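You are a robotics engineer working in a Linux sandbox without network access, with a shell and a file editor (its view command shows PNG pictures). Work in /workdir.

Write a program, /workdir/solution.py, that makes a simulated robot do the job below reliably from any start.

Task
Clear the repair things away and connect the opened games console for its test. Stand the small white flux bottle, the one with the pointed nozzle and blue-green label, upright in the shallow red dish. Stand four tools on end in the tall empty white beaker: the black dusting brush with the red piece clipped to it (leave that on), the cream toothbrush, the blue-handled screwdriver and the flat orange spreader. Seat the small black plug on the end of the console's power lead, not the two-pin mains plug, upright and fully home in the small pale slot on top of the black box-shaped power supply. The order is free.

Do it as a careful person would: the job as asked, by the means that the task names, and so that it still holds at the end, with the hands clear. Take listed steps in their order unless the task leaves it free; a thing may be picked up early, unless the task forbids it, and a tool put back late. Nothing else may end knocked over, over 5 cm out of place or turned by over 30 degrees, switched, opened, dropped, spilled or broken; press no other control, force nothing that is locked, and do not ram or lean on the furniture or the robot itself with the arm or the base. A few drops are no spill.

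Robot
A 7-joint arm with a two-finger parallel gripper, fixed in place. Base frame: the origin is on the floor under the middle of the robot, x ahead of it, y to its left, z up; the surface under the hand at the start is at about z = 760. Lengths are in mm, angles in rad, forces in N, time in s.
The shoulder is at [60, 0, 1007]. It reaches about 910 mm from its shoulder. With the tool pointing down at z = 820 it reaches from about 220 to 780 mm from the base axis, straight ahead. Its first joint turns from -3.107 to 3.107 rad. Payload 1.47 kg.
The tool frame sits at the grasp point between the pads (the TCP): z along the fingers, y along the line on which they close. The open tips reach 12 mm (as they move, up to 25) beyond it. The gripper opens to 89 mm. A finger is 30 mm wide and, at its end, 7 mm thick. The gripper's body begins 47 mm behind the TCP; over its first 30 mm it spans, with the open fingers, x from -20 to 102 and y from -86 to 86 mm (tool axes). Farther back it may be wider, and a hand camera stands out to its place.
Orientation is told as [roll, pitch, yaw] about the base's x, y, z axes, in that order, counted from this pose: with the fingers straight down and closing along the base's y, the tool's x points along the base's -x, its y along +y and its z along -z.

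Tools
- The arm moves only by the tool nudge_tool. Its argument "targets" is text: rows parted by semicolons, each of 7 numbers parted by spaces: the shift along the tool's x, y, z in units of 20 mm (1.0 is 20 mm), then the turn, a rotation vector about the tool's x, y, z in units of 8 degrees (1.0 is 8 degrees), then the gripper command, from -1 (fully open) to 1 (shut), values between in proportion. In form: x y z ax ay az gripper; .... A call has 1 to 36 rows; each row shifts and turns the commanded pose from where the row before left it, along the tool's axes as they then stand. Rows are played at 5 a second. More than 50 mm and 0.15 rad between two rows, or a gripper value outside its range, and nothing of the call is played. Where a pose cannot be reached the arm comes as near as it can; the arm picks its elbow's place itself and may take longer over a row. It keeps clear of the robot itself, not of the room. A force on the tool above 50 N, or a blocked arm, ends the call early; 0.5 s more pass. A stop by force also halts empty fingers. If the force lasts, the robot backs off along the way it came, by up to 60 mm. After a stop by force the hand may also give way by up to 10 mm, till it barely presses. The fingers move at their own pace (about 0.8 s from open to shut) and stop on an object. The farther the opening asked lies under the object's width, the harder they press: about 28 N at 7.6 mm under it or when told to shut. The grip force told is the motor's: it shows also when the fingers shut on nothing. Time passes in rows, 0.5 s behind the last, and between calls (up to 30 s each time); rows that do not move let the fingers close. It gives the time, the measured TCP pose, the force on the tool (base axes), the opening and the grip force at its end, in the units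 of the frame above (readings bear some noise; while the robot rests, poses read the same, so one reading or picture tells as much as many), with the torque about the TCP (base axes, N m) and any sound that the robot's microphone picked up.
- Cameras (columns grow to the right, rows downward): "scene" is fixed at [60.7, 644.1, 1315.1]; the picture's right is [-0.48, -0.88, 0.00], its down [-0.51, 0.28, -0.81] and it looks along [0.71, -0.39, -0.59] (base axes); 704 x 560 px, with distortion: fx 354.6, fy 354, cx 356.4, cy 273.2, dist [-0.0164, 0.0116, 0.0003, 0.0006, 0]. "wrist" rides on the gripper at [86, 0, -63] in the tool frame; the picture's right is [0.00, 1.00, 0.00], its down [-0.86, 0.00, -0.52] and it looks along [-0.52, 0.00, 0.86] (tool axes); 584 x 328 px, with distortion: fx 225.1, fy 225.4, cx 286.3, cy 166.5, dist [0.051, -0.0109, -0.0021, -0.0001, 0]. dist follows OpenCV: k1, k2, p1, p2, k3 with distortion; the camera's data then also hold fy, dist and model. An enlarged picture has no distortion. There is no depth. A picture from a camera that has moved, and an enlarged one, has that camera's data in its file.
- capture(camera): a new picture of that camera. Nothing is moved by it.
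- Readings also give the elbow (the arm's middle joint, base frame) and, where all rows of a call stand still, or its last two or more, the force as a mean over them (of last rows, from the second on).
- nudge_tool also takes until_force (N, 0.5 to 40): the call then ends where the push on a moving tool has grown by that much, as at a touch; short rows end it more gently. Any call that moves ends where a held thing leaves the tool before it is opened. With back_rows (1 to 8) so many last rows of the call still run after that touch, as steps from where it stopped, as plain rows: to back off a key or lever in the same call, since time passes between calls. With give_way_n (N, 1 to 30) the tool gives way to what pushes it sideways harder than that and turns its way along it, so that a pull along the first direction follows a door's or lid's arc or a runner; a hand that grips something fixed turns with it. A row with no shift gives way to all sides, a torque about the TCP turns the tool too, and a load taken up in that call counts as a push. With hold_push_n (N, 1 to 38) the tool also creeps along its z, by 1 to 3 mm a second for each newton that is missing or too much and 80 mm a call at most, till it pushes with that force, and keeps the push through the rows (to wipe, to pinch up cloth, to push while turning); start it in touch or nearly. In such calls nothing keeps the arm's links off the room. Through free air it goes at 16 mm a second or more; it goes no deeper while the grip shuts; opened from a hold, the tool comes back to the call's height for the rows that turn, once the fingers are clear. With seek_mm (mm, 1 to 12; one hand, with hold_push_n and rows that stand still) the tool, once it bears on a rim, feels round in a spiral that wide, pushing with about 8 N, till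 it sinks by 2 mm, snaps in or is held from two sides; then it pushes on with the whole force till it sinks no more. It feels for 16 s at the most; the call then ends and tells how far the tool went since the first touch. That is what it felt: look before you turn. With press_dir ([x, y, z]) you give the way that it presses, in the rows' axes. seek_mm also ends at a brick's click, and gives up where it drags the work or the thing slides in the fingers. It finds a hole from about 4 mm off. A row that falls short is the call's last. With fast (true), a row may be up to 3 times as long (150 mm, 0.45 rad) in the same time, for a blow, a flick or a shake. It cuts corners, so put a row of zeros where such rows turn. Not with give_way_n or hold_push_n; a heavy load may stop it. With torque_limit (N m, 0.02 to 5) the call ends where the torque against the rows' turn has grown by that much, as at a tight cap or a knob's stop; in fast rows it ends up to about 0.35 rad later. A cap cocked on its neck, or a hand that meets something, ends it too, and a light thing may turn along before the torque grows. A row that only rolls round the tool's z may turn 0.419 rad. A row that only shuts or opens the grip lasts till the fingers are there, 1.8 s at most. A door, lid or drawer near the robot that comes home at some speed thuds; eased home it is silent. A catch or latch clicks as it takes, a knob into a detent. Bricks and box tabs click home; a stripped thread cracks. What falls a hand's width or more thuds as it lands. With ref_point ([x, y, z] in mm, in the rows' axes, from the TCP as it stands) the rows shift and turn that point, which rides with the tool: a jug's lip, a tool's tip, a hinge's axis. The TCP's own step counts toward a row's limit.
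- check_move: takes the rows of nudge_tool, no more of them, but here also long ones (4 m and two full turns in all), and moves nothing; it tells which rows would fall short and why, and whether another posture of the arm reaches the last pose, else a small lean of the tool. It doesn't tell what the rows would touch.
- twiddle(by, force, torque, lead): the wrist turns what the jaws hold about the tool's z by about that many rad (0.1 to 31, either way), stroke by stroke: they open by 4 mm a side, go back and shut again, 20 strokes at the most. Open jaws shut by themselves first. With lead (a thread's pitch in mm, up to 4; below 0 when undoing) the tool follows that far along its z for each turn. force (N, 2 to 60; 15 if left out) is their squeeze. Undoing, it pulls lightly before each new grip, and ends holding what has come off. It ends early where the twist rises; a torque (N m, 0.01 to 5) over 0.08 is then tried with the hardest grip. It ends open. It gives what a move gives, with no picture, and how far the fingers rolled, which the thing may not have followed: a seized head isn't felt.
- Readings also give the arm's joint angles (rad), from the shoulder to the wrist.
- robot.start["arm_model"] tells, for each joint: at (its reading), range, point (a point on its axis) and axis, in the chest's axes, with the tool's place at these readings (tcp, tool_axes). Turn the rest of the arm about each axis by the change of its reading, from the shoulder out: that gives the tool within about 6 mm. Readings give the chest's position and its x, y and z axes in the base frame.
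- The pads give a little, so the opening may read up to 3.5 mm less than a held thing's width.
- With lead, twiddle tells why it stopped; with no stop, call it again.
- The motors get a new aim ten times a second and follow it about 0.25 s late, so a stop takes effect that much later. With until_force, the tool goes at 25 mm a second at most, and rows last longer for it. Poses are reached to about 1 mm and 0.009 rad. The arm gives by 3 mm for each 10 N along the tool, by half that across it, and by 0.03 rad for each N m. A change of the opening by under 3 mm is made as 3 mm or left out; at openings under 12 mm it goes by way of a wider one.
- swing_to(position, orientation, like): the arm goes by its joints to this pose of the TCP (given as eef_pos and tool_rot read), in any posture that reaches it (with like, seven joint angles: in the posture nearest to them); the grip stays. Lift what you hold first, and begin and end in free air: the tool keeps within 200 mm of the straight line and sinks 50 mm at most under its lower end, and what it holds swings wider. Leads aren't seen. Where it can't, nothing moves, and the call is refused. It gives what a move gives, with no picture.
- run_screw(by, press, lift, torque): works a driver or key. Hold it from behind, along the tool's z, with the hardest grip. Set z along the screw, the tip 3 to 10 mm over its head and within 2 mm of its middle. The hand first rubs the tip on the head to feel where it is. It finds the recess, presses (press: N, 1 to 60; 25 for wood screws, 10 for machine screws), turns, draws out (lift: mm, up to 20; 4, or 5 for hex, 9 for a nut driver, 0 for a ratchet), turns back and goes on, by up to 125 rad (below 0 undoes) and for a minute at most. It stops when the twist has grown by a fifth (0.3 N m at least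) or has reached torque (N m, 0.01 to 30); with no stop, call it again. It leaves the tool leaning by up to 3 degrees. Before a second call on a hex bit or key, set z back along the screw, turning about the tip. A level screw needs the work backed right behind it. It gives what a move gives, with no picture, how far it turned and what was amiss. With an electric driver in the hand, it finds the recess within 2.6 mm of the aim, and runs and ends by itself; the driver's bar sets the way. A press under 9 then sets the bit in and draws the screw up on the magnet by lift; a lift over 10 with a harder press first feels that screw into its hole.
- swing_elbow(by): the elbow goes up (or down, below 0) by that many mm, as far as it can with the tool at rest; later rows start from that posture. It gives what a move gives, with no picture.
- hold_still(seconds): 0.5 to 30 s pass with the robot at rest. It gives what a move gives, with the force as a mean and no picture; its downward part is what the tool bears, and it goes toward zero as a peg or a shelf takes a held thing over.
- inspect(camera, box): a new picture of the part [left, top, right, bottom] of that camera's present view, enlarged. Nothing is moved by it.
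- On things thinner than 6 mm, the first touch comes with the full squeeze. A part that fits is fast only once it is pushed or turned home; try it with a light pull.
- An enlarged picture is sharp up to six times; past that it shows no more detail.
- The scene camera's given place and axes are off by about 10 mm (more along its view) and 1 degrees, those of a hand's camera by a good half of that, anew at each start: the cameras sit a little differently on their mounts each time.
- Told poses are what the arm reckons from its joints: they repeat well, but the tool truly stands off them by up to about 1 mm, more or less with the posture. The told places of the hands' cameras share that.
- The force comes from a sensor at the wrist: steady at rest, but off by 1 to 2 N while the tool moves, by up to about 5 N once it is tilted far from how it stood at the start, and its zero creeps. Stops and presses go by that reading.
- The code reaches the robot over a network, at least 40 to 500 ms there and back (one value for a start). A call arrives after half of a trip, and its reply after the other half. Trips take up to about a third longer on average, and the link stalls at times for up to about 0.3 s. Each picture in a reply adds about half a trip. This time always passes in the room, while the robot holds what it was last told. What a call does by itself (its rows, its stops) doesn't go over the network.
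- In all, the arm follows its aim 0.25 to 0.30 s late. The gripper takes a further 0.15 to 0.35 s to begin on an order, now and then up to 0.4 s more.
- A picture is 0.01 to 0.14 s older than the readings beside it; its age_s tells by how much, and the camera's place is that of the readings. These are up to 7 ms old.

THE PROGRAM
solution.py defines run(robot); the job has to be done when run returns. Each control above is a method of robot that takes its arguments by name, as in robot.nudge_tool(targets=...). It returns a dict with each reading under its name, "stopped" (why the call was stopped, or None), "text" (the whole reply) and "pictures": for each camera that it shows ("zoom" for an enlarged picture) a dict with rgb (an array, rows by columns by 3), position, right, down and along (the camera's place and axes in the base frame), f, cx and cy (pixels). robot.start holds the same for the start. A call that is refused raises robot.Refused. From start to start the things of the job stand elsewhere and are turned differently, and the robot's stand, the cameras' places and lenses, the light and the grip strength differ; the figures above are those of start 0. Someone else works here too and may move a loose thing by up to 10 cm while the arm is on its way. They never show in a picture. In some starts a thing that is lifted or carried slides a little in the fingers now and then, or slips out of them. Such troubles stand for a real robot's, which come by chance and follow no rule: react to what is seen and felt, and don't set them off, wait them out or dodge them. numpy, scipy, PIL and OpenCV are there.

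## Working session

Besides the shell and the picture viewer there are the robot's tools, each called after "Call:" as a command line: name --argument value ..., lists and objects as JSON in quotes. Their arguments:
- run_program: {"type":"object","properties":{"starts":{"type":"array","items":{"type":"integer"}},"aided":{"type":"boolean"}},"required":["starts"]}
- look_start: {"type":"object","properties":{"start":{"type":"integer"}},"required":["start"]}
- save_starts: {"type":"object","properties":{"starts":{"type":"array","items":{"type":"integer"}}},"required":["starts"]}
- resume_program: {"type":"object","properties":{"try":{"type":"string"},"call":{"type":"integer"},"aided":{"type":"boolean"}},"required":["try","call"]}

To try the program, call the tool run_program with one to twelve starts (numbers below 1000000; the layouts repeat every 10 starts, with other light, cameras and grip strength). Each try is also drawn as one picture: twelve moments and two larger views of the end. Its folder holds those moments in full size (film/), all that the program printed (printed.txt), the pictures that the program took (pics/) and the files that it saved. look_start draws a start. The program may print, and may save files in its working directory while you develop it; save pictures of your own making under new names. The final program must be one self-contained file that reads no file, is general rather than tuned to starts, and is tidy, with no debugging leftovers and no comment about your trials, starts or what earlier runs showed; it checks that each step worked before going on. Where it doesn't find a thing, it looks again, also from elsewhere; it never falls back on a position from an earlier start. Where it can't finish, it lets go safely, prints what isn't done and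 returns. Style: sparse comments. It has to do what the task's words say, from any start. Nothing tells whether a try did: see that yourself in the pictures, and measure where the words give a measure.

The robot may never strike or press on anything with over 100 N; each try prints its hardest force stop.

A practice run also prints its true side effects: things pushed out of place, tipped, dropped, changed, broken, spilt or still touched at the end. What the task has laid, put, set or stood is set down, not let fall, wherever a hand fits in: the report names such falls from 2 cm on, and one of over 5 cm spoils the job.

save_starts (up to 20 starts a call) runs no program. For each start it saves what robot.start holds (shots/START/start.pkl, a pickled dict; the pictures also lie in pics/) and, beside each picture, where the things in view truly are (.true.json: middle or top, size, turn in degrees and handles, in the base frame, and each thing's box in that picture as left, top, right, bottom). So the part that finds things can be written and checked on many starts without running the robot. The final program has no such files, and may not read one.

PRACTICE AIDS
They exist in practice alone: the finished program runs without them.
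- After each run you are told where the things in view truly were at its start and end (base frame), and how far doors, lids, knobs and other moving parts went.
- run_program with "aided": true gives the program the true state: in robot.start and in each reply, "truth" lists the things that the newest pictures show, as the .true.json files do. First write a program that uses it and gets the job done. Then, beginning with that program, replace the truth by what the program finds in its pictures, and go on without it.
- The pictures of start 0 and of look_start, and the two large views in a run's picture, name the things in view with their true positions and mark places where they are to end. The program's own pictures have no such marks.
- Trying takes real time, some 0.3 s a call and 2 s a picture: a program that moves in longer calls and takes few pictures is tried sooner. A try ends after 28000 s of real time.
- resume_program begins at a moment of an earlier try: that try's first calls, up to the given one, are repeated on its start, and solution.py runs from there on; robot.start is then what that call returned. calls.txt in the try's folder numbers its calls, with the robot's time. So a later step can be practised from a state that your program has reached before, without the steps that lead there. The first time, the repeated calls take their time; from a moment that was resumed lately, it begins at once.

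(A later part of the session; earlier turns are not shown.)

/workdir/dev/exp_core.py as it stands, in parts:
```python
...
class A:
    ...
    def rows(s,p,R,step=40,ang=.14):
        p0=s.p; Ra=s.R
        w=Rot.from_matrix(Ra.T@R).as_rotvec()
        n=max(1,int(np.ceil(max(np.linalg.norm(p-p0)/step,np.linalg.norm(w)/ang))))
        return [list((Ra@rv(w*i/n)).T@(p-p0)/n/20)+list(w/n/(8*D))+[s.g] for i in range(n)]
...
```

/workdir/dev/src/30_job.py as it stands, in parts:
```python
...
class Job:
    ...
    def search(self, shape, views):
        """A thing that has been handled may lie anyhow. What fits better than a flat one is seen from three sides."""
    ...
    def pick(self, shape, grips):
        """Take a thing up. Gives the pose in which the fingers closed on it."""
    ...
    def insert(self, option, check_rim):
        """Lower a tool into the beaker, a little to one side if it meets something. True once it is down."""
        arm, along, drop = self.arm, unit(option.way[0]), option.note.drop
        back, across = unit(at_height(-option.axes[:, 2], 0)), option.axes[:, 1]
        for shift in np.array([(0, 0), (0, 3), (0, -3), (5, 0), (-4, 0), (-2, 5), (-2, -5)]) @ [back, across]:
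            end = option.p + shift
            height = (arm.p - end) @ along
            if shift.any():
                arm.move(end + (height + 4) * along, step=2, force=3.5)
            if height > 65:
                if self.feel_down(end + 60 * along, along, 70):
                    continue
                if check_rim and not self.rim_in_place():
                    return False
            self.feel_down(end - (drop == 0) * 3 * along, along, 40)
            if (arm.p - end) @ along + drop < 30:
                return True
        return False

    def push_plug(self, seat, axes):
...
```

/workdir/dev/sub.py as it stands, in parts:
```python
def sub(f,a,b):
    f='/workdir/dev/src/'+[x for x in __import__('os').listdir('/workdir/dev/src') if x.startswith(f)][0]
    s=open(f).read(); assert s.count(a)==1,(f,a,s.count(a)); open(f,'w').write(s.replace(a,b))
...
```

```bash
cd /workdir; awk '/STAND_TOOL +toothbrush/{f=1} f' runs/047_start105/log.txt | grep -v swing | cut -c1-170 | grep -v "t4[2-9][0-9] nudge" | head -50; cat dev/show.py
```

```text
STAND_TOOL  toothbrush (#205)
  direct/turning [np.float64(1.5), np.float64(0.1)]
PICK  toothbrush (#205)
    #206 t385 nudge [ 665.3  204.1 1000.3] F[-0.3  0.4 -0.4] gap 48.0
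  chose opt [374.2 563.2 790.7] z[-0.33  0.38 -0.87] cost 1.5 grip[-80.    0.    1.5] face 0.0 dir 0.0 (30, -10, 0) q[ 0.9  0.6 -0.   1.5  0.6  1.1 -1.7] of 41 no. 0
    look v40
  find(toothbrush [v40]) -> toothbrush@[312.8 614.3 760. ] yaw 141 pitch -0 sc 0.85  [0.0s]
    #213 t396 nudge!4.5 [385.7 552.  852.1] F[-0.1  0.5 -0.2] gap 48.0
    #214 t398 nudge!3.5 [377.4 560.8 804.1] F[-0.3  0.8 -0.3] gap 48.0
    #215 t400 nudge!2.5 [374.6 563.9 791. ] F[-0.1  0.4  0. ] gap 48.0
    #216 t402 nudge [374.9 564.2 792. ] F[-0.2  0.9  2.4] gap 10.0
    look v41
  find(toothbrush [v41]) -> toothbrush@[325.4 624.  761. ] yaw 132 pitch 0 sc 0.48  [0.0s]
  close_on(opt [374.6 564.2 790.7] z[-0.33  0.38 -0.87] cost 1.2 grip[-80.    0.    1.5] face 0.0 dir 0.0 (30, -10, 0) qNone) -> True  [0.1s]
    #218 t404 nudge [393.7 541.1 902.2] F[-0.3  0.8 -0.8] gap 10.0
  pick(toothbrush) -> opt [374.6 564.2 790.7] z[-0.33  0.38 -0.87] cost 1.2 grip[-80.    0.    1.5] face 0.0 dir 0.0 (30, -10, 0) qNone  [0.3s]
BRING  beaker (#218)
    look v42
  load toothbrush@[ 232.6  -81.5 1008.9] yaw 89 pitch 5 sc 0.40 moved [-0.1 -1.6  0. ] turned 2.2 
  find(beaker [v42]) -> beaker@[330.7 -83.9 760. ] yaw 0 pitch -0 sc 0.68  [0.0s]
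  rim_centre(v42 [330.7 -83.9 890. ]) -> [329.3 -84.2 892.6]  [0.1s]
  chose opt [ 334.7 -136.3  935.4] z[-0.42  0.8  -0.44] cost 0.2 goal [ -9.5 -18.9  98. ] drop 0 side 465 c0.0 q[-0.8  0.2 -0.   1.6  0.4  2.4  0.3] of 248 no. 0
  bring(beaker) -> opt [ 334.7 -136.3  935.4] z[-0.42  0.8  -0.44] cost 0.2 goal [ -9.5 -18.9  98. ] drop 0 side 465 c0.0 q[-0.8  0.2 -0.   1.6  0.4  2.4  0.3]  [0.5s]
    #226 t418 nudge!3.5 [ 331.1 -147.7 1064.2] F[-0.3  0.7 -0.6] gap 10.0
    #227 t419 nudge!2.5 [ 331.  -146.7 1057.9] F[-0.1  0.5  0.4] gap 10.0 STOP stopped in row 5: the force on the tool changed by as much a
  insert(opt [ 334.7 -136.3  935.4] z[-0.42  0.8  -0.44] cost 0.2 goal [ -9.5 -18.9  98. ] drop 0 side 465 c0.0 q[-0.8  0.2 -0.   1.6  0.4  2.4  0.3]) -> False  [0.0s]
BRING  beaker (#247)
    look v43
  load toothbrush@[ 415.5  -37.6 1009. ] yaw -60 pitch 5 sc 0.44 moved [-0.   1.8 -0. ] turned 0.7 
  find(beaker [v43]) -> beaker@[320.6 -82.9 760. ] yaw 0 pitch -0 sc 0.79  [0.0s]
  rim_centre(v43 [320.6 -82.9 890. ]) -> [321.9 -82.  892.8]  [0.1s]
  chose opt [ 314.2 -138.3  934.7] z[ 0.01  0.91 -0.42] cost 0.1 goal [ -6.5 -18.1  98.1] drop 0 side 465 c0.0 q[-1.   0.  -0.   1.9  0.6  2.2  0.6] of 240 no. 0
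  bring(beaker) -> opt [ 314.2 -138.3  934.7] z[ 0.01  0.91 -0.42] cost 0.1 goal [ -6.5 -18.1  98.1] drop 0 side 465 c0.0 q[-1.   0.  -0.   1.9  0.6  2.2  0.6]  [0.5s]
    look v44
  rim_centre(v44 [321.9 -82.  890. ]) -> [320.7 -83.2 890.9]  [0.1s]
  insert(opt [ 314.2 -138.3  934.7] z[ 0.01  0.91 -0.42] cost 0.1 goal [ -6.5 -18.1  98.1] drop 0 side 465 c0.0 q[-1.   0.  -0.   1.9  0.6  2.2  0.6]) -> True  [0.1s]
REVIEW  [toothbrush] (#275)
    look v45
  find(beaker [v45]) -> beaker@[321.1 -82.2 760. ] yaw 0 pitch -0 sc 0.64  [0.0s]
  rim_centre(v45 [321.1 -82.2 890. ]) -> [321.4 -82.2 890.5]  [0.1s]
  check_beaker() -> [spreader, screwdriver, toothbrush, brush]  [0.2s]
REVIEW  [flux bottle, plug] (#279)
    look v46
  barrel_centre(v46 [619.7 304.3 827. ]) -> [620.6 304.6 827. ]  [0.0s]
  ring_centre(v46 [619.7 304.3 808. ]) -> None  [0.0s]
  check_socket() -> [plug]  [0.1s]
    look v47
  check_dish() -> [flux bottle]  [0.1s]
exec(open('/workdir/dev/lab.py').read())
ims=[]
for a in sys.argv[2:]:
    run,ns=a.split(':')
    for n in ns.split(','):
        c=n.endswith('c'); p=n.endswith('p'); v=RV(run,int(n.rstrip('cp')))
        ims.append(draw(v,[] if p else [v.load and v.load.carried(v.tcp,v.tool)],classes(v) if c else None))
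tile(ims,int(sys.argv[1]),'/workdir/v/m.png')
```

```bash
cd /workdir; python3 dev/show.py 2 047_start105:40p,41p,42,43,44,45p
```

```text
(no output)
```

View /workdir/v/m.png

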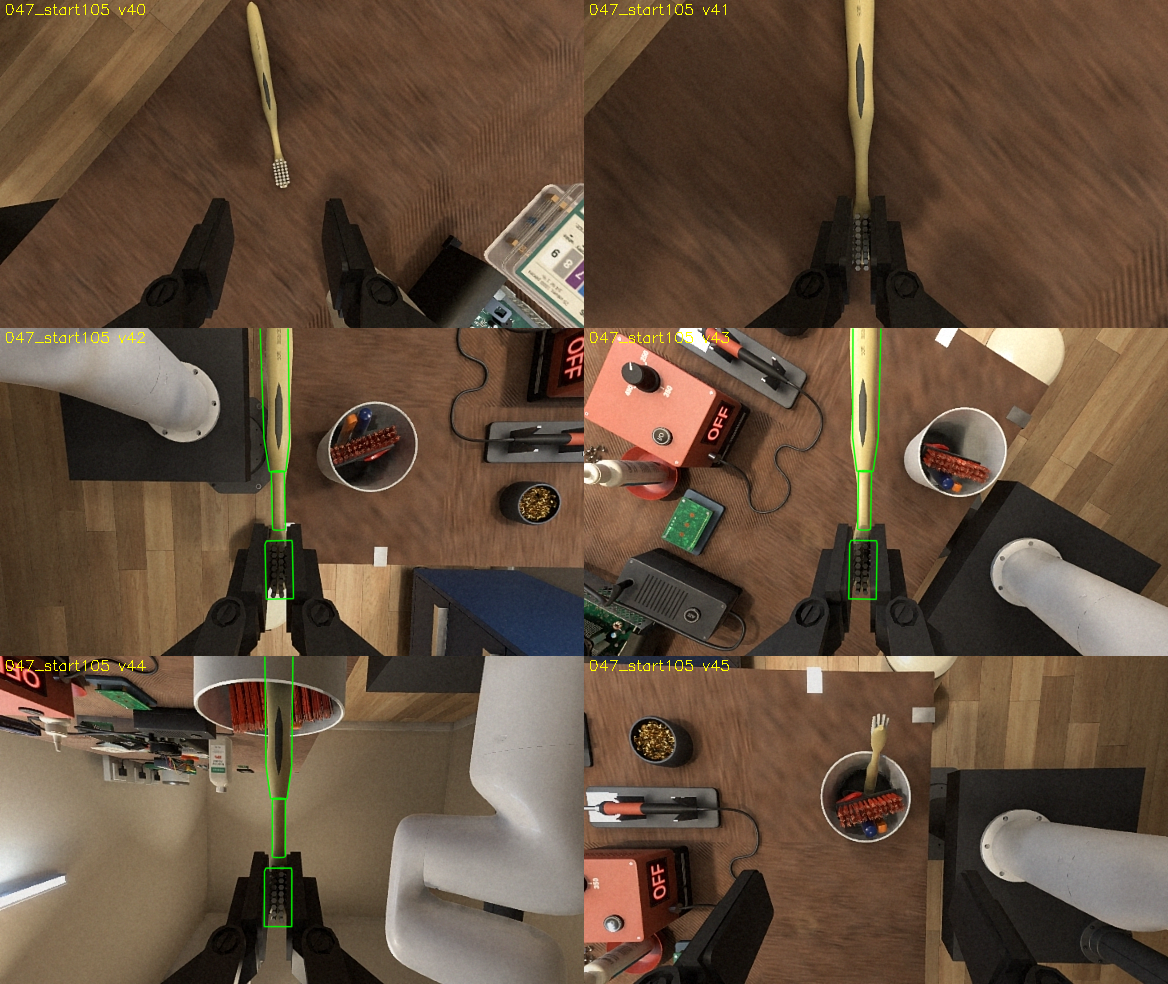

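```bash
cd /workdir; cat > dev/tb.py <<'E'
import re,glob,sys,numpy as np
name=sys.argv[1]; rows=[]
for d in sorted(sum([glob.glob('/workdir/runs/%s_*/log.txt'%r) for r in sys.argv[2:]],[])):
    L=open(d).read().split('\n'); cur=None
    for i,l in enumerate(L):
        if l.startswith('STAND_TOOL'): cur=l.split()[1]
        if cur!=name: continue
        if l.startswith('  pick(') : g=re.search(r'grip\[\s*(\S+).*dir \S+ (\(.*?\))',l).groups(); gap=re.search(r'gap (\S+)',L[i-1]).group(1); n=0; ld=None
        if l.startswith('  load') and ld is None: ld=re.search(r'pitch (\S+) sc (\S+)',l).groups()
        if 'nudge!' in l and 'STOP' in l: n=globals().get('n',0)+1
        if l.startswith('  insert(') and 'True' in l.split('->')[1]: rows.append((g,gap,ld,n,d.split('/')[3]))
for r in sorted(rows): print(*r)
E
python3 dev/tb.py toothbrush 03? 043 044 047 | awk '{printf "%s%s", $0, (NR%2?"  |  ":"\n")}' | tr -d "'" | sed 's/_start/:/g'
```

```text
(-80., (30, -10, 0)) 10.0 (5, 0.40) 11 047:105  |  (-80., (30, -10, 0)) 9.9 (5, 0.55) 1 044:95
(-80., (30, -30, 0)) 10.1 (5, 0.52) 1 043:85  |  (-80., (30, 0, 0)) 10.0 (5, 0.51) 1 044:94
(-80., (30, 0, 0)) 10.4 (5, 0.48) 1 047:104  |  (-80., (30, 0, 0)) 9.9 (5, 0.49) 1 043:84
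(-80., (38, -10, 0)) 10.1 (13, 0.53) 1 047:106  |  (-80., (38, -10, 0)) 10.1 (13, 0.56) 1 043:86
(-80., (38, 0, 0)) 10.1 (13, 0.50) 1 044:96  |  (-80., (45, -10, 0)) 10.0 (20, 0.55) 1 044:91
(-80., (45, -10, 0)) 10.5 (20, 0.58) 1 043:81  |  (-80., (45, -10, 0)) 9.9 (20, 0.56) 1 047:101
(-80., (45, 0, 0)) 10.0 (19, 0.62) 1 043:83  |  (-80., (45, 0, 0)) 10.0 (20, 0.49) 1 044:93
(-80., (45, 0, 0)) 10.0 (20, 0.63) 1 043:82  |  (-80., (45, 0, 0)) 10.0 (20, 0.63) 1 047:108
(-80., (45, 0, 0)) 10.1 (20, 0.60) 1 044:92  |  (-80., (45, 0, 0)) 10.2 (20, 0.59) 1 047:107
(-80., (45, 0, 0)) 10.5 (20, 0.57) 1 043:88  |  (-80., (45, 0, 0)) 10.5 (20, 0.61) 1 032:53
(-80., (45, 0, 0)) 12.0 (20, 0.65) 1 047:102  |  (-80., (45, 0, 0)) 12.7 (20, 0.53) 1 044:98
(-80., (45, 0, 0)) 12.7 (20, 0.63) 1 044:83  |  (-80., (45, 0, 0)) 12.8 (20, 0.55) 1 032:56
(-80., (45, 0, 0)) 12.8 (21, 0.59) 1 044:97  |  (-80., (45, 0, 0)) 13.2 (20, 0.63) 1 043:87
(-80., (45, 0, 0)) 13.3 (20, 0.63) 1 047:103  |  (-80., (45, 10, 0)) 10.0 (20, 0.61) 1 047:109
(-80., (45, 10, 0)) 10.0 (20, 0.65) 1 044:99  |  (-80., (45, 10, 0)) 9.9 (20, 0.62) 1 043:89
(-80., (45, 20, 0)) 10.1 (20, 0.49) 1 032:54  |  (66., (45, 0, 0)) 13.4 (-20, 0.69) 1 032:57
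(66., (45, 0, 0)) 13.6 (-20, 0.59) 1 032:51  |  (66., (45, 0, 0)) 13.9 (-20, 0.66) 1 032:50
(66., (45, 0, 0)) 14.0 (-20, 0.60) 1 043:80  |  (66., (45, 0, 0)) 14.0 (-21, 0.65) 1 047:100
(66., (45, 10, 0)) 13.7 (-20, 0.67) 1 044:90  |  
```

```bash
cd /workdir; python3 - <<'E'
exec(open('/workdir/dev/sub.py').read())
sub('30','''            if (arm.p - end) @ along + drop < 30:
                return True
        return False
''','''            if (arm.p - end) @ along < min(12, 30 - drop):
                break
        return (arm.p - end) @ along < 30 - drop
''')
E
sed -n '/def insert/,/def push_plug/p' dev/src/30_job.py; dev/build.sh
```

```text
    def insert(self, option, check_rim):
        """Lower a tool into the beaker, a little to one side if it meets something. True once it is down."""
        arm, along, drop = self.arm, unit(option.way[0]), option.note.drop
        back, across = unit(at_height(-option.axes[:, 2], 0)), option.axes[:, 1]
        for shift in np.array([(0, 0), (0, 3), (0, -3), (5, 0), (-4, 0), (-2, 5), (-2, -5)]) @ [back, across]:
            end = option.p + shift
            height = (arm.p - end) @ along
            if shift.any():
                arm.move(end + (height + 4) * along, step=2, force=3.5)
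            if height > 65:
                if self.feel_down(end + 60 * along, along, 70):
                    continue
                if check_rim and not self.rim_in_place():
                    return False
            self.feel_down(end - (drop == 0) * 3 * along, along, 40)
            if (arm.p - end) @ along < min(12, 30 - drop):
                break
        return (arm.p - end) @ along < 30 - drop

    def push_plug(self, seat, axes):
1679 solution.py
```

Call:
run_program --starts '[110,111,112,113,114,115,116,117,118,119]'

```text
start 110: the program ran to its end; ended at 418 s after 216 calls; force stops 0; side effects: none; picture: runs/048_start110/film.png
truly, at the start (base frame, mm): flux bottle middle [560.0, 663.0, 803.0], turned -145.0 degrees; screw dish top [740.0, 110.0, 764.0], turned -90.0 degrees; dusting brush middle [868.0, 241.0, 769.0], turned -81.0 degrees; water beaker middle [460.0, 138.0, 825.0], turned -8.0 degrees; toothbrush middle [349.0, 53.0, 767.0], turned -104.0 degrees; torx screwdriver middle [401.0, 537.0, 767.0], turned -45.0 degrees; paste spreader middle [378.0, 388.0, 764.0], turned -8.0 degrees; console lead plug middle [738.0, 277.0, 771.0], turned -89.0 degrees; console power supply middle [610.0, 255.0, 784.0], turned 180.0 degrees; alcohol bottle cap middle [574.0, 472.0, 924.0], turned -89.0 degrees; isopropyl alcohol bottle middle [574.0, 472.0, 844.0], turned -89.0 degrees; 12 V key middle [570.0, 258.0, 810.0], slid to -0.0 (shut 0.0, open 2.0)
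truly, at the end (base frame, mm): flux bottle middle [740.0, 110.0, 807.0], turned 139.0 degrees; screw dish top [740.0, 110.0, 764.0], turned -90.0 degrees; dusting brush middle [462.0, 133.0, 829.0], turned -133.0 degrees; water beaker middle [460.0, 136.0, 825.0], turned -10.0 degrees; toothbrush middle [476.0, 107.0, 856.0], turned -49.0 degrees; torx screwdriver middle [436.0, 142.0, 829.0], turned -21.0 degrees; console lead plug middle [671.0, 263.0, 818.0], turned -94.0 degrees; console power supply middle [610.0, 255.0, 784.0], turned 180.0 degrees; flux bottle nozzle cap middle [740.0, 110.0, 861.0], turned 139.0 degrees; soldering station power key middle [690.0, 28.0, 846.0], slid to -0.0 (shut 0.0, open 2.0); temperature dial middle [732.0, -24.0, 853.0], turned to -120.0 degrees (shut -120.0, open 120.0); soldering station middle [720.0, 0.0, 802.0], turned -90.0 degrees; screw dish middle [740.0, 110.0, 770.0], turned -90.0 degrees; practice board middle [655.0, 155.0, 770.0], turned -90.0 degrees; soldering iron lead middle [580.0, -6.0, 769.0]; soldering iron middle [707.0, -115.0, 800.0], turned 0.0 degrees
truly, parts that move: 12 V key slides from 0 (shut) to 2 (open) mm: -0 at the start, -0 to -0 on the way, -0 at the end; resistor box lid turns from 0 (shut) to 105 (open) degrees: -0 at the start, -0 to -0 on the way, -0 at the end; cooling fan rotor turns from 0 (shut) to 360 (open) degrees: -0 at the start, -0 to -0 on the way, 0 at the end; soldering station power key slides from 0 (shut) to 2 (open) mm: -0 at the start, -0 to -0 on the way, -0 at the end; temperature dial turns from -120 (shut) to 120 (open) degrees: -120 at the start, -120 to -120 on the way, -120 at the end; brass wool slides from 0 (shut) to 12 (open) mm: -0 at the start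, -0 to -0 on the way, -0 at the end; near box latch turns from 0 (shut) to 90 (open) degrees: -0 at the start, -0 to -0 on the way, -0 at the end
All done.

start 111: the program ran to its end; ended at 462 s after 242 calls; force stops 0; side effects: none; picture: runs/048_start111/film.png
truly, at the start (base frame, mm): flux bottle middle [543.0, 535.0, 803.0], turned -104.0 degrees; screw dish top [690.0, -90.0, 764.0], turned -90.0 degrees; dusting brush middle [818.0, 41.0, 769.0], turned -81.0 degrees; water beaker middle [402.0, -281.0, 825.0], turned 127.0 degrees; toothbrush middle [318.0, 20.0, 767.0], turned 154.0 degrees; torx screwdriver middle [447.0, 290.0, 767.0], turned -109.0 degrees; paste spreader middle [394.0, -136.0, 764.0], turned 18.0 degrees; console lead plug middle [688.0, 77.0, 771.0], turned -89.0 degrees; console power supply middle [560.0, 55.0, 784.0], turned 180.0 degrees; soldering station power key middle [640.0, -172.0, 846.0], slid to -0.0 (shut 0.0, open 2.0)
truly, at the end (base frame, mm): flux bottle middle [691.0, -88.0, 807.0], turned -179.0 degrees; screw dish top [690.0, -90.0, 764.0], turned -90.0 degrees; dusting brush middle [403.0, -276.0, 826.0], turned -50.0 degrees; water beaker middle [402.0, -281.0, 825.0], turned 127.0 degrees; toothbrush middle [423.0, -251.0, 857.0], turned -109.0 degrees; console lead plug middle [621.0, 63.0, 818.0], turned -94.0 degrees; console power supply middle [560.0, 55.0, 784.0], turned -180.0 degrees; flux bottle nozzle cap middle [691.0, -88.0, 861.0], turned -179.0 degrees; soldering station power key middle [640.0, -172.0, 846.0], slid to -0.0 (shut 0.0, open 2.0); temperature dial middle [682.0, -224.0, 853.0], turned to -120.0 degrees (shut -120.0, open 120.0); soldering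 station middle [670.0, -200.0, 802.0], turned -90.0 degrees; screw dish middle [690.0, -90.0, 770.0], turned -90.0 degrees; practice board middle [605.0, -45.0, 770.0], turned -90.0 degrees; 12 V key middle [520.0, 58.0, 810.0], slid to -0.0 (shut 0.0, open 2.0); soldering iron lead middle [530.0, -206.0, 769.0]; soldering iron middle [657.0, -315.0, 800.0], turned 0.0 degrees
truly, parts that move: soldering station power key slides from 0 (shut) to 2 (open) mm: -0 at the start, -0 to -0 on the way, -0 at the end; temperature dial turns from -120 (shut) to 120 (open) degrees: -120 at the start, -120 to -120 on the way, -120 at the end; 12 V key slides from 0 (shut) to 2 (open) mm: -0 at the start, -0 to -0 on the way, -0 at the end; brass wool slides from 0 (shut) to 12 (open) mm: -0 at the start, -0 to -0 on the way, -0 at the end; cooling fan rotor turns from 0 (shut) to 360 (open) degrees: -0 at the start, -0.1 to -0 on the way, -0.1 at the end; resistor box lid turns from 0 (shut) to 105 (open) degrees: -0 at the start, -0 to -0 on the way, -0 at the end; near box latch turns from 0 (shut) to 90 (open) degrees: -0 at the start, -0 to -0 on the way, -0 at the end
Trouble: the screwdriver slipped out of the fingers.
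All done.

start 112: the program ran to its end; ended at 1046 s after 576 calls; force stops 0; side effects: spreader on the floor; spreader was dropped, not set down; picture: runs/048_start112/film.png
truly, at the start (base frame, mm): flux bottle middle [373.0, 487.0, 803.0], turned -122.0 degrees; screw dish top [740.0, 60.0, 764.0], turned -90.0 degrees; dusting brush middle [868.0, 191.0, 769.0], turned -81.0 degrees; water beaker middle [358.0, -92.0, 825.0], turned -53.0 degrees; toothbrush middle [410.0, 156.0, 767.0], turned -90.0 degrees; torx screwdriver middle [373.0, 607.0, 767.0], turned 110.0 degrees; paste spreader middle [301.0, 347.0, 764.0], turned -87.0 degrees; console lead plug middle [738.0, 227.0, 771.0], turned -89.0 degrees; console power supply middle [610.0, 205.0, 784.0], turned 180.0 degrees
truly, at the end (base frame, mm): flux bottle middle [739.0, 60.0, 807.0], turned -118.0 degrees; screw dish top [740.0, 60.0, 764.0], turned -90.0 degrees; dusting brush middle [365.0, -97.0, 826.0], turned -158.0 degrees; water beaker middle [358.0, -93.0, 825.0], turned -53.0 degrees; toothbrush middle [384.0, -68.0, 857.0], turned -152.0 degrees; torx screwdriver middle [360.0, -72.0, 827.0], turned -146.0 degrees; paste spreader middle [203.0, 281.0, 4.0], turned 132.0 degrees; console lead plug middle [671.0, 213.0, 818.0], turned -94.0 degrees; console power supply middle [610.0, 205.0, 784.0], turned -180.0 degrees; flux bottle nozzle cap middle [739.0, 60.0, 861.0], turned -118.0 degrees; soldering station power key middle [690.0, -22.0, 846.0], slid to -0.0 (shut 0.0, open 2.0); temperature dial middle [732.0, -74.0, 853.0], turned to -120.0 degrees (shut -120.0, open 120.0); soldering station middle [720.0, -50.0, 802.0], turned -90.0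 degrees; screw dish middle [740.0, 60.0, 770.0], turned -90.0 degrees; practice board middle [655.0, 105.0, 770.0], turned -90.0 degrees; soldering iron middle [707.0, -165.0, 800.0], turned 0.0 degrees
truly, parts that move: resistor box lid turns from 0 (shut) to 105 (open) degrees: -0 at the start, -0 to -0 on the way, -0 at the end; near box latch turns from 0 (shut) to 90 (open) degrees: -0 at the start, -0 to -0 on the way, -0 at the end; 12 V key slides from 0 (shut) to 2 (open) mm: -0 at the start, -0 to -0 on the way, -0 at the end; cooling fan rotor turns from 0 (shut) to 360 (open) degrees: -0 at the start, -0 to -0 on the way, 0 at the end; soldering station power key slides from 0 (shut) to 2 (open) mm: -0 at the start, -0 to -0 on the way, -0 at the end; temperature dial turns from -120 (shut) to 120 (open) degrees: -120 at the start, -120 to -120 on the way, -120 at the end; brass wool slides from 0 (shut) to 12 (open) mm: -0 at the start, -0 to -0 on the way, -0 at the end
Trouble: the spreader is not where it was.
Trouble: the spreader was not found.
Trouble: the spreader was not found.
Trouble: the spreader was not found.
Trouble: the spreader was not found.
Trouble: the spreader was not found.
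Trouble: the spreader was not found.
Trouble: the spreader was not found.
Not done: spreader.

start 113: the program ran to its end; ended at 369 s after 200 calls; force stops 0; side effects: none; picture: runs/048_start113/film.png
truly, at the start (base frame, mm): flux bottle middle [442.0, 741.0, 803.0], turned -156.0 degrees; screw dish top [690.0, 110.0, 764.0], turned -90.0 degrees; dusting brush middle [818.0, 241.0, 769.0], turned -81.0 degrees; water beaker middle [364.0, -119.0, 825.0], turned -103.0 degrees; toothbrush middle [366.0, 493.0, 767.0], turned 37.0 degrees; torx screwdriver middle [406.0, 348.0, 767.0], turned -75.0 degrees; paste spreader middle [289.0, 133.0, 764.0], turned -111.0 degrees; console lead plug middle [688.0, 277.0, 771.0], turned -89.0 degrees; console power supply middle [560.0, 255.0, 784.0], turned 180.0 degrees; alcohol bottle cap middle [524.0, 472.0, 924.0], turned -89.0 degrees
truly, at the end (base frame, mm): flux bottle middle [690.0, 111.0, 807.0], turned 128.0 degrees; screw dish top [690.0, 110.0, 764.0], turned -90.0 degrees; dusting brush middle [368.0, -120.0, 826.0], turned -172.0 degrees; water beaker middle [364.0, -119.0, 825.0], turned -103.0 degrees; toothbrush middle [372.0, -155.0, 856.0], turned 93.0 degrees; torx screwdriver middle [356.0, -96.0, 828.0], turned -98.0 degrees; console lead plug middle [621.0, 263.0, 818.0], turned -94.0 degrees; console power supply middle [560.0, 255.0, 784.0], turned 180.0 degrees; flux bottle nozzle cap middle [690.0, 111.0, 861.0], turned 128.0 degrees; soldering station power key middle [640.0, 28.0, 846.0], slid to -0.0 (shut 0.0, open 2.0); temperature dial middle [682.0, -24.0, 853.0], turned to -120.0 degrees (shut -120.0, open 120.0); soldering station middle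 [670.0, 0.0, 802.0], turned -90.0 degrees; practice board middle [605.0, 155.0, 770.0], turned -90.0 degrees; screw dish middle [690.0, 110.0, 770.0], turned -90.0 degrees; 12 V key middle [520.0, 258.0, 810.0], slid to -0.0 (shut 0.0, open 2.0); power brick cord middle [694.0, 314.0, 791.0]
truly, parts that move: 12 V key slides from 0 (shut) to 2 (open) mm: -0 at the start, -0 to -0 on the way, -0 at the end; resistor box lid turns from 0 (shut) to 105 (open) degrees: -0 at the start, -0 to -0 on the way, -0 at the end; near box latch turns from 0 (shut) to 90 (open) degrees: -0 at the start, -0 to -0 on the way, -0 at the end; cooling fan rotor turns from 0 (shut) to 360 (open) degrees: -0 at the start, -0 to -0 on the way, -0 at the end; soldering station power key slides from 0 (shut) to 2 (open) mm: -0 at the start, -0 to -0 on the way, -0 at the end; temperature dial turns from -120 (shut) to 120 (open) degrees: -120 at the start, -120 to -120 on the way, -120 at the end; fume extractor key slides from 0 (shut) to 2 (open) mm: -0 at the start, -0 to -0 on the way, -0 at the end; brass wool slides from 0 (shut) to 12 (open) mm: -0 at the start, -0 to -0 on the way, -0 at the end
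All done.

start 114: the program ran to its end; ended at 530 s after 317 calls; force stops 0; side effects: none; picture: runs/048_start114/film.png
truly, at the start (base frame, mm): flux bottle middle [505.0, 557.0, 803.0], turned 111.0 degrees; screw dish top [690.0, 110.0, 764.0], turned -90.0 degrees; dusting brush middle [818.0, 241.0, 769.0], turned -81.0 degrees; water beaker middle [371.0, 43.0, 825.0], turned 10.0 degrees; toothbrush middle [309.0, 340.0, 767.0], turned 162.0 degrees; torx screwdriver middle [420.0, 539.0, 767.0], turned -53.0 degrees; paste spreader middle [257.0, 131.0, 764.0], turned 79.0 degrees; console lead plug middle [688.0, 277.0, 771.0], turned -89.0 degrees; console power supply middle [560.0, 255.0, 784.0], turned 180.0 degrees
truly, at the end (base frame, mm): flux bottle middle [690.0, 112.0, 807.0], turned 66.0 degrees; screw dish top [690.0, 110.0, 764.0], turned -90.0 degrees; dusting brush middle [371.0, 49.0, 827.0], turned -17.0 degrees; water beaker middle [371.0, 43.0, 825.0], turned 10.0 degrees; toothbrush middle [372.0, 79.0, 856.0], turned -74.0 degrees; torx screwdriver middle [355.0, 22.0, 829.0], turned 75.0 degrees; paste spreader middle [382.0, 18.0, 826.0], turned -100.0 degrees; console lead plug middle [621.0, 263.0, 818.0], turned -94.0 degrees; console power supply middle [560.0, 255.0, 784.0], turned -180.0 degrees; flux bottle nozzle cap middle [690.0, 112.0, 861.0], turned 66.0 degrees; soldering station power key middle [640.0, 28.0, 846.0], slid to -0.0 (shut 0.0, open 2.0); temperature dial middle [682.0, -24.0, 853.0], turned to -120.0 degrees (shut -120.0, open 120.0); soldering station middle [670.0, 0.0, 802.0], turned -90.0 degrees; screw dish middle [690.0, 110.0, 770.0], turned -90.0 degrees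; practice board middle [605.0, 155.0, 770.0], turned -90.0 degrees; soldering iron middle [657.0, -115.0, 800.0], turned 0.0 degrees
truly, parts that move: brass wool slides from 0 (shut) to 12 (open) mm: -0 at the start, -0 to -0 on the way, -0 at the end; temperature dial turns from -120 (shut) to 120 (open) degrees: -120 at the start, -120 to -120 on the way, -120 at the end; soldering station power key slides from 0 (shut) to 2 (open) mm: -0 at the start, -0 to -0 on the way, -0 at the end; 12 V key slides from 0 (shut) to 2 (open) mm: -0 at the start, -0 to -0 on the way, -0 at the end; cooling fan rotor turns from 0 (shut) to 360 (open) degrees: -0 at the start, -0.1 to 0.1 on the way, -0.1 at the end; resistor box lid turns from 0 (shut) to 105 (open) degrees: -0 at the start, -0 to -0 on the way, -0 at the end; near box latch turns from 0 (shut) to 90 (open) degrees: -0 at the start, -0 to -0 on the way, -0 at the end; extractor rotor turns from 0 (shut) to 360 (open) degrees: -0.3 at the start, -0.3 to -0.3 on the way, -0.3 at the end
Trouble: the brush slipped out of the fingers.
Trouble: the plug does not go home.
All done.

start 115: the program ran to its end; ended at 470 s after 261 calls; force stops 0; side effects: none; picture: runs/048_start115/film.png
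truly, at the start (base frame, mm): flux bottle middle [425.0, 401.0, 803.0], turned 120.0 degrees; screw dish top [690.0, 160.0, 764.0], turned -90.0 degrees; dusting brush middle [818.0, 291.0, 769.0], turned -81.0 degrees; water beaker middle [329.0, -84.0, 825.0], turned 106.0 degrees; toothbrush middle [313.0, 612.0, 767.0], turned 141.0 degrees; torx screwdriver middle [381.0, 760.0, 767.0], turned 145.0 degrees; paste spreader middle [298.0, 420.0, 764.0], turned -122.0 degrees; console lead plug middle [688.0, 327.0, 771.0], turned -89.0 degrees; console power supply middle [560.0, 305.0, 784.0], turned 180.0 degrees; flux bottle nozzle cap middle [425.0, 401.0, 857.0], turned 120.0 degrees; alcohol bottle cap middle [524.0, 522.0, 924.0], turned -89.0 degrees; isopropyl alcohol bottle middle [524.0, 522.0, 844.0], turned -89.0 degrees; 12 V key middle [520.0, 308.0, 810.0], slid to -0.0 (shut 0.0, open 2.0)
truly, at the end (base frame, mm): flux bottle middle [689.0, 160.0, 807.0], turned 140.0 degrees; screw dish top [690.0, 160.0, 764.0], turned -90.0 degrees; dusting brush middle [326.0, -84.0, 826.0], turned -12.0 degrees; water beaker middle [329.0, -81.0, 825.0], turned 103.0 degrees; toothbrush middle [340.0, -116.0, 857.0], turned 114.0 degrees; console lead plug middle [621.0, 314.0, 818.0], turned -95.0 degrees; console power supply middle [560.0, 305.0, 784.0], turned -180.0 degrees; flux bottle nozzle cap middle [689.0, 160.0, 861.0], turned 140.0 degrees; soldering station power key middle [640.0, 78.0, 846.0], slid to -0.0 (shut 0.0, open 2.0); temperature dial middle [682.0, 26.0, 853.0], turned to -120.0 degrees (shut -120.0, open 120.0); soldering station middle [670.0, 50.0, 802.0], turned -90.0 degrees; practice board middle [605.0, 205.0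, 770.0], turned -90.0 degrees; screw dish middle [690.0, 160.0, 770.0], turned -90.0 degrees; 12 V key middle [520.0, 308.0, 810.0], slid to -0.0 (shut 0.0, open 2.0); power brick cord middle [695.0, 364.0, 791.0]; soldering iron lead middle [530.0, 44.0, 769.0]
truly, parts that move: 12 V key slides from 0 (shut) to 2 (open) mm: -0 at the start, -0 to -0 on the way, -0 at the end; resistor box lid turns from 0 (shut) to 105 (open) degrees: -0 at the start, -0 to -0 on the way, -0 at the end; cooling fan rotor turns from 0 (shut) to 360 (open) degrees: -0 at the start, -0.1 to -0 on the way, -0.1 at the end; soldering station power key slides from 0 (shut) to 2 (open) mm: -0 at the start, -0 to -0 on the way, -0 at the end; temperature dial turns from -120 (shut) to 120 (open) degrees: -120 at the start, -120 to -120 on the way, -120 at the end; fume extractor key slides from 0 (shut) to 2 (open) mm: -0 at the start, -0 to -0 on the way, -0 at the end; brass wool slides from 0 (shut) to 12 (open) mm: -0 at the start, -0 to -0 on the way, -0 at the end; near box latch turns from 0 (shut) to 90 (open) degrees: -0 at the start, -0 to -0 on the way, -0 at the end
Trouble: the toothbrush slipped out of the fingers.
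All done.

start 116: the program ran to its end; ended at 397 s after 227 calls; force stops 0; side effects: none; picture: runs/048_start116/film.png
truly, at the start (base frame, mm): flux bottle middle [375.0, 545.0, 803.0], turned 111.0 degrees; screw dish top [690.0, 160.0, 764.0], turned -90.0 degrees; dusting brush middle [818.0, 291.0, 769.0], turned -81.0 degrees; water beaker middle [390.0, -61.0, 825.0], turned 47.0 degrees; toothbrush middle [285.0, 356.0, 767.0], turned 155.0 degrees; torx screwdriver middle [335.0, 715.0, 767.0], turned 142.0 degrees; paste spreader middle [411.0, 202.0, 764.0], turned 79.0 degrees; console lead plug middle [688.0, 327.0, 771.0], turned -89.0 degrees; console power supply middle [560.0, 305.0, 784.0], turned 180.0 degrees; 12 V key middle [520.0, 308.0, 810.0], slid to -0.0 (shut 0.0, open 2.0); soldering station power key middle [640.0, 78.0, 846.0], slid to -0.0 (shut 0.0, open 2.0); alcohol bottle cap middle [524.0, 522.0, 924.0], turned -89.0 degrees; soldering iron lead middle [530.0, 44.0, 769.0]; practice board middle [605.0, 205.0, 770.0], turned -90.0 degrees; temperature dial middle [682.0, 26.0, 853.0], turned to -120.0 degrees (shut -120.0, open 120.0)
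truly, at the end (base frame, mm): flux bottle middle [690.0, 161.0, 807.0], turned 81.0 degrees; screw dish top [690.0, 160.0, 764.0], turned -90.0 degrees; dusting brush middle [394.0, -59.0, 826.0], turned -116.0 degrees; water beaker middle [390.0, -61.0, 825.0], turned 47.0 degrees; toothbrush middle [426.0, -62.0, 856.0], turned -155.0 degrees; torx screwdriver middle [394.0, -82.0, 828.0], turned 81.0 degrees; console lead plug middle [621.0, 313.0, 818.0], turned -95.0 degrees; console power supply middle [560.0, 305.0, 784.0], turned -180.0 degrees; flux bottle nozzle cap middle [690.0, 161.0, 861.0], turned 81.0 degrees; soldering station power key middle [640.0, 78.0, 846.0], slid to -0.0 (shut 0.0, open 2.0); temperature dial middle [682.0, 26.0, 853.0], turned to -120.0 degrees (shut -120.0, open 120.0); soldering station middle [670.0, 50.0, 802.0], turned -90.0 degrees; screw dish middle [690.0, 160.0, 770.0], turned -90.0 degrees; practice board middle [605.0, 205.0, 770.0], turned -90.0 degrees; 12 V key middle [520.0, 308.0, 810.0], slid to -0.0 (shut 0.0, open 2.0); soldering iron lead middle [530.0, 44.0, 769.0]
truly, parts that move: 12 V key slides from 0 (shut) to 2 (open) mm: -0 at the start, -0 to -0 on the way, -0 at the end; soldering station power key slides from 0 (shut) to 2 (open) mm: -0 at the start, -0 to -0 on the way, -0 at the end; temperature dial turns from -120 (shut) to 120 (open) degrees: -120 at the start, -120 to -120 on the way, -120 at the end; resistor box lid turns from 0 (shut) to 105 (open) degrees: -0 at the start, -0 to -0 on the way, -0 at the end; cooling fan rotor turns from 0 (shut) to 360 (open) degrees: -0 at the start, -0.1 to -0 on the way, -0.1 at the end; fume extractor key slides from 0 (shut) to 2 (open) mm: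 -0 at the start, -0 to -0 on the way, -0 at the end; brass wool slides from 0 (shut) to 12 (open) mm: -0 at the start, -0 to -0 on the way, -0 at the end; near box latch turns from 0 (shut) to 90 (open) degrees: -0 at the start, -0 to -0 on the way, -0 at the end
All done.

start 117: the program ran to its end; ended at 384 s after 228 calls; force stops 0; side effects: none; picture: runs/048_start117/film.png
truly, at the start (base frame, mm): flux bottle middle [420.0, 344.0, 803.0], turned -152.0 degrees; screw dish top [690.0, 60.0, 764.0], turned -90.0 degrees; dusting brush middle [818.0, 191.0, 769.0], turned -81.0 degrees; water beaker middle [394.0, -167.0, 825.0], turned 83.0 degrees; toothbrush middle [339.0, 367.0, 767.0], turned 105.0 degrees; torx screwdriver middle [368.0, 596.0, 767.0], turned -123.0 degrees; paste spreader middle [400.0, 185.0, 764.0], turned -92.0 degrees; console lead plug middle [688.0, 227.0, 771.0], turned -89.0 degrees; console power supply middle [560.0, 205.0, 784.0], turned 180.0 degrees; alcohol bottle cap middle [524.0, 422.0, 924.0], turned -88.0 degrees; flux bottle nozzle cap middle [420.0, 344.0, 857.0], turned -152.0 degrees; isopropyl alcohol bottle middle [524.0, 422.0, 844.0], turned -88.0 degrees; 12 V key middle [520.0, 208.0, 810.0], slid to -0.0 (shut 0.0, open 2.0); console front cover middle [580.0, 401.0, 785.0], turned -90.0 degrees
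truly, at the end (base frame, mm): flux bottle middle [691.0, 62.0, 807.0], turned -167.0 degrees; screw dish top [690.0, 60.0, 764.0], turned -90.0 degrees; dusting brush middle [399.0, -162.0, 827.0], turned -51.0 degrees; water beaker middle [394.0, -167.0, 825.0], turned 83.0 degrees; toothbrush middle [414.0, -137.0, 856.0], turned -96.0 degrees; torx screwdriver middle [380.0, -181.0, 827.0], turned -2.0 degrees; console lead plug middle [621.0, 214.0, 818.0], turned -95.0 degrees; console power supply middle [560.0, 205.0, 784.0], turned -180.0 degrees; flux bottle nozzle cap middle [691.0, 62.0, 861.0], turned -167.0 degrees; soldering station power key middle [640.0, -22.0, 846.0], slid to -0.0 (shut 0.0, open 2.0); temperature dial middle [682.0, -74.0, 853.0], turned to -120.0 degrees (shut -120.0, open 120.0); soldering station middle [670.0, -50.0, 802.0], turned -90.0 degrees; screw dish middle [690.0, 60.0, 770.0], turned -90.0 degrees; practice board middle [605.0, 105.0, 770.0], turned -90.0 degrees; soldering iron middle [657.0, -165.0, 800.0], turned 0.0 degrees; soldering iron lead middle [530.0, -56.0, 769.0]
truly, parts that move: 12 V key slides from 0 (shut) to 2 (open) mm: -0 at the start, -0 to -0 on the way, -0 at the end; resistor box lid turns from 0 (shut) to 105 (open) degrees: -0 at the start, -0 to -0 on the way, -0 at the end; cooling fan rotor turns from 0 (shut) to 360 (open) degrees: -0 at the start, -0.1 to -0 on the way, -0.1 at the end; soldering station power key slides from 0 (shut) to 2 (open) mm: -0 at the start, -0 to -0 on the way, -0 at the end; temperature dial turns from -120 (shut) to 120 (open) degrees: -120 at the start, -120 to -120 on the way, -120 at the end; brass wool slides from 0 (shut) to 12 (open) mm: -0 at the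 start, -0 to -0 on the way, -0 at the end
All done.

start 118: the program ran to its end; ended at 327 s after 199 calls; force stops 0; side effects: none; picture: runs/048_start118/film.png
truly, at the start (base frame, mm): flux bottle middle [394.0, 472.0, 803.0], turned -59.0 degrees; screw dish top [690.0, 110.0, 764.0], turned -90.0 degrees; dusting brush middle [818.0, 241.0, 769.0], turned -81.0 degrees; water beaker middle [298.0, -4.0, 825.0], turned -169.0 degrees; toothbrush middle [286.0, 418.0, 767.0], turned 110.0 degrees; torx screwdriver middle [443.0, 699.0, 767.0], turned 49.0 degrees; paste spreader middle [331.0, 239.0, 764.0], turned -146.0 degrees; console lead plug middle [688.0, 277.0, 771.0], turned -89.0 degrees; console power supply middle [560.0, 255.0, 784.0], turned 180.0 degrees; soldering station power key middle [640.0, 28.0, 846.0], slid to -0.0 (shut 0.0, open 2.0); soldering iron lead middle [530.0, -6.0, 769.0]; temperature dial middle [682.0, -24.0, 853.0], turned to -120.0 degrees (shut -120.0, open 120.0)
truly, at the end (base frame, mm): flux bottle middle [690.0, 112.0, 807.0], turned -89.0 degrees; screw dish top [690.0, 110.0, 764.0], turned -90.0 degrees; dusting brush middle [304.0, -7.0, 826.0], turned -130.0 degrees; water beaker middle [298.0, -4.0, 825.0], turned -169.0 degrees; toothbrush middle [316.0, -37.0, 857.0], turned 122.0 degrees; torx screwdriver middle [295.0, 16.0, 827.0], turned -38.0 degrees; console lead plug middle [621.0, 263.0, 818.0], turned -93.0 degrees; console power supply middle [560.0, 255.0, 784.0], turned 180.0 degrees; flux bottle nozzle cap middle [690.0, 112.0, 861.0], turned -89.0 degrees; soldering station power key middle [640.0, 28.0, 846.0], slid to -0.0 (shut 0.0, open 2.0);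 temperature dial middle [682.0, -24.0, 853.0], turned to -120.0 degrees (shut -120.0, open 120.0); practice board middle [605.0, 155.0, 770.0], turned -90.0 degrees; screw dish middle [690.0, 110.0, 770.0], turned -90.0 degrees; soldering station middle [670.0, 0.0, 802.0], turned -90.0 degrees; 12 V key middle [520.0, 258.0, 810.0], slid to -0.0 (shut 0.0, open 2.0); power brick cord middle [693.0, 315.0, 790.0]
truly, parts that move: soldering station power key slides from 0 (shut) to 2 (open) mm: -0 at the start, -0 to -0 on the way, -0 at the end; temperature dial turns from -120 (shut) to 120 (open) degrees: -120 at the start, -120 to -120 on the way, -120 at the end; 12 V key slides from 0 (shut) to 2 (open) mm: -0 at the start, -0 to -0 on the way, -0 at the end; resistor box lid turns from 0 (shut) to 105 (open) degrees: -0 at the start, -0 to -0 on the way, -0 at the end; cooling fan rotor turns from 0 (shut) to 360 (open) degrees: -0 at the start, -0.1 to -0 on the way, -0.1 at the end; fume extractor key slides from 0 (shut) to 2 (open) mm: -0 at the start, -0 to -0 on the way, -0 at the end; brass wool slides from 0 (shut) to 12 (open) mm: -0 at the start, -0 to -0 on the way, -0 at the end; near box latch turns from 0 (shut) to 90 (open) degrees: -0 at the start, -0 to -0 on the way, -0 at the end
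All done.

start 119: the program ran to its end; ended at 472 s after 238 calls; force stops 0; side effects: none; picture: runs/048_start119/film.png
truly, at the start (base frame, mm): flux bottle middle [357.0, 640.0, 803.0], turned 113.0 degrees; screw dish top [690.0, 60.0, 764.0], turned -90.0 degrees; dusting brush middle [818.0, 191.0, 769.0], turned -81.0 degrees; water beaker middle [354.0, -125.0, 825.0], turned -86.0 degrees; toothbrush middle [268.0, 211.0, 767.0], turned -122.0 degrees; torx screwdriver middle [419.0, 496.0, 767.0], turned 132.0 degrees; paste spreader middle [308.0, 372.0, 764.0], turned 79.0 degrees; console lead plug middle [688.0, 227.0, 771.0], turned -89.0 degrees; console power supply middle [560.0, 205.0, 784.0], turned 180.0 degrees; 12 V key middle [520.0, 208.0, 810.0], slid to -0.0 (shut 0.0, open 2.0); soldering station power key middle [640.0, -22.0, 846.0], slid to -0.0 (shut 0.0, open 2.0); temperature dial middle [682.0, -74.0, 853.0], turned to -120.0 degrees (shut -120.0, open 120.0); practice board middle [605.0, 105.0, 770.0], turned -90.0 degrees; soldering iron lead middle [530.0, -56.0, 769.0]; alcohol bottle cap middle [524.0, 422.0, 924.0], turned -89.0 degrees; soldering station middle [670.0, -50.0, 802.0], turned -90.0 degrees
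truly, at the end (base frame, mm): flux bottle middle [690.0, 60.0, 807.0], turned 9.0 degrees; screw dish top [690.0, 60.0, 764.0], turned -90.0 degrees; dusting brush middle [359.0, -121.0, 827.0], turned -58.0 degrees; water beaker middle [354.0, -125.0, 825.0], turned -86.0 degrees; toothbrush middle [390.0, -133.0, 857.0], turned 153.0 degrees; torx screwdriver middle [331.0, -128.0, 828.0], turned 23.0 degrees; console lead plug middle [621.0, 213.0, 818.0], turned -93.0 degrees; console power supply middle [560.0, 205.0, 784.0], turned 180.0 degrees; flux bottle nozzle cap middle [690.0, 60.0, 861.0], turned 9.0 degrees; soldering station power key middle [640.0, -22.0, 846.0], slid to -0.0 (shut 0.0, open 2.0); temperature dial middle [682.0, -74.0, 853.0], turned to -120.0 degrees (shut -120.0, open 120.0); soldering station middle [670.0, -50.0, 802.0], turned -90.0 degrees; practice board middle [605.0, 105.0, 770.0], turned -90.0 degrees; screw dish middle [690.0, 60.0, 770.0], turned -90.0 degrees; 12 V key middle [520.0, 208.0, 810.0], slid to -0.0 (shut 0.0, open 2.0); power brick cord middle [694.0, 265.0, 797.0]
truly, parts that move: 12 V key slides from 0 (shut) to 2 (open) mm: -0 at the start, -0 to -0 on the way, -0 at the end; soldering station power key slides from 0 (shut) to 2 (open) mm: -0 at the start, -0 to -0 on the way, -0 at the end; temperature dial turns from -120 (shut) to 120 (open) degrees: -120 at the start, -120 to -120 on the way, -120 at the end; resistor box lid turns from 0 (shut) to 105 (open) degrees: -0 at the start, -0 to -0 on the way, -0 at the end; cooling fan rotor turns from 0 (shut) to 360 (open) degrees: -0 at the start, -0 to -0 on the way, 0 at the end; brass wool slides from 0 (shut) to 12 (open) mm: -0 at the start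, -0 to -0 on the way, -0 at the end
All done.
```

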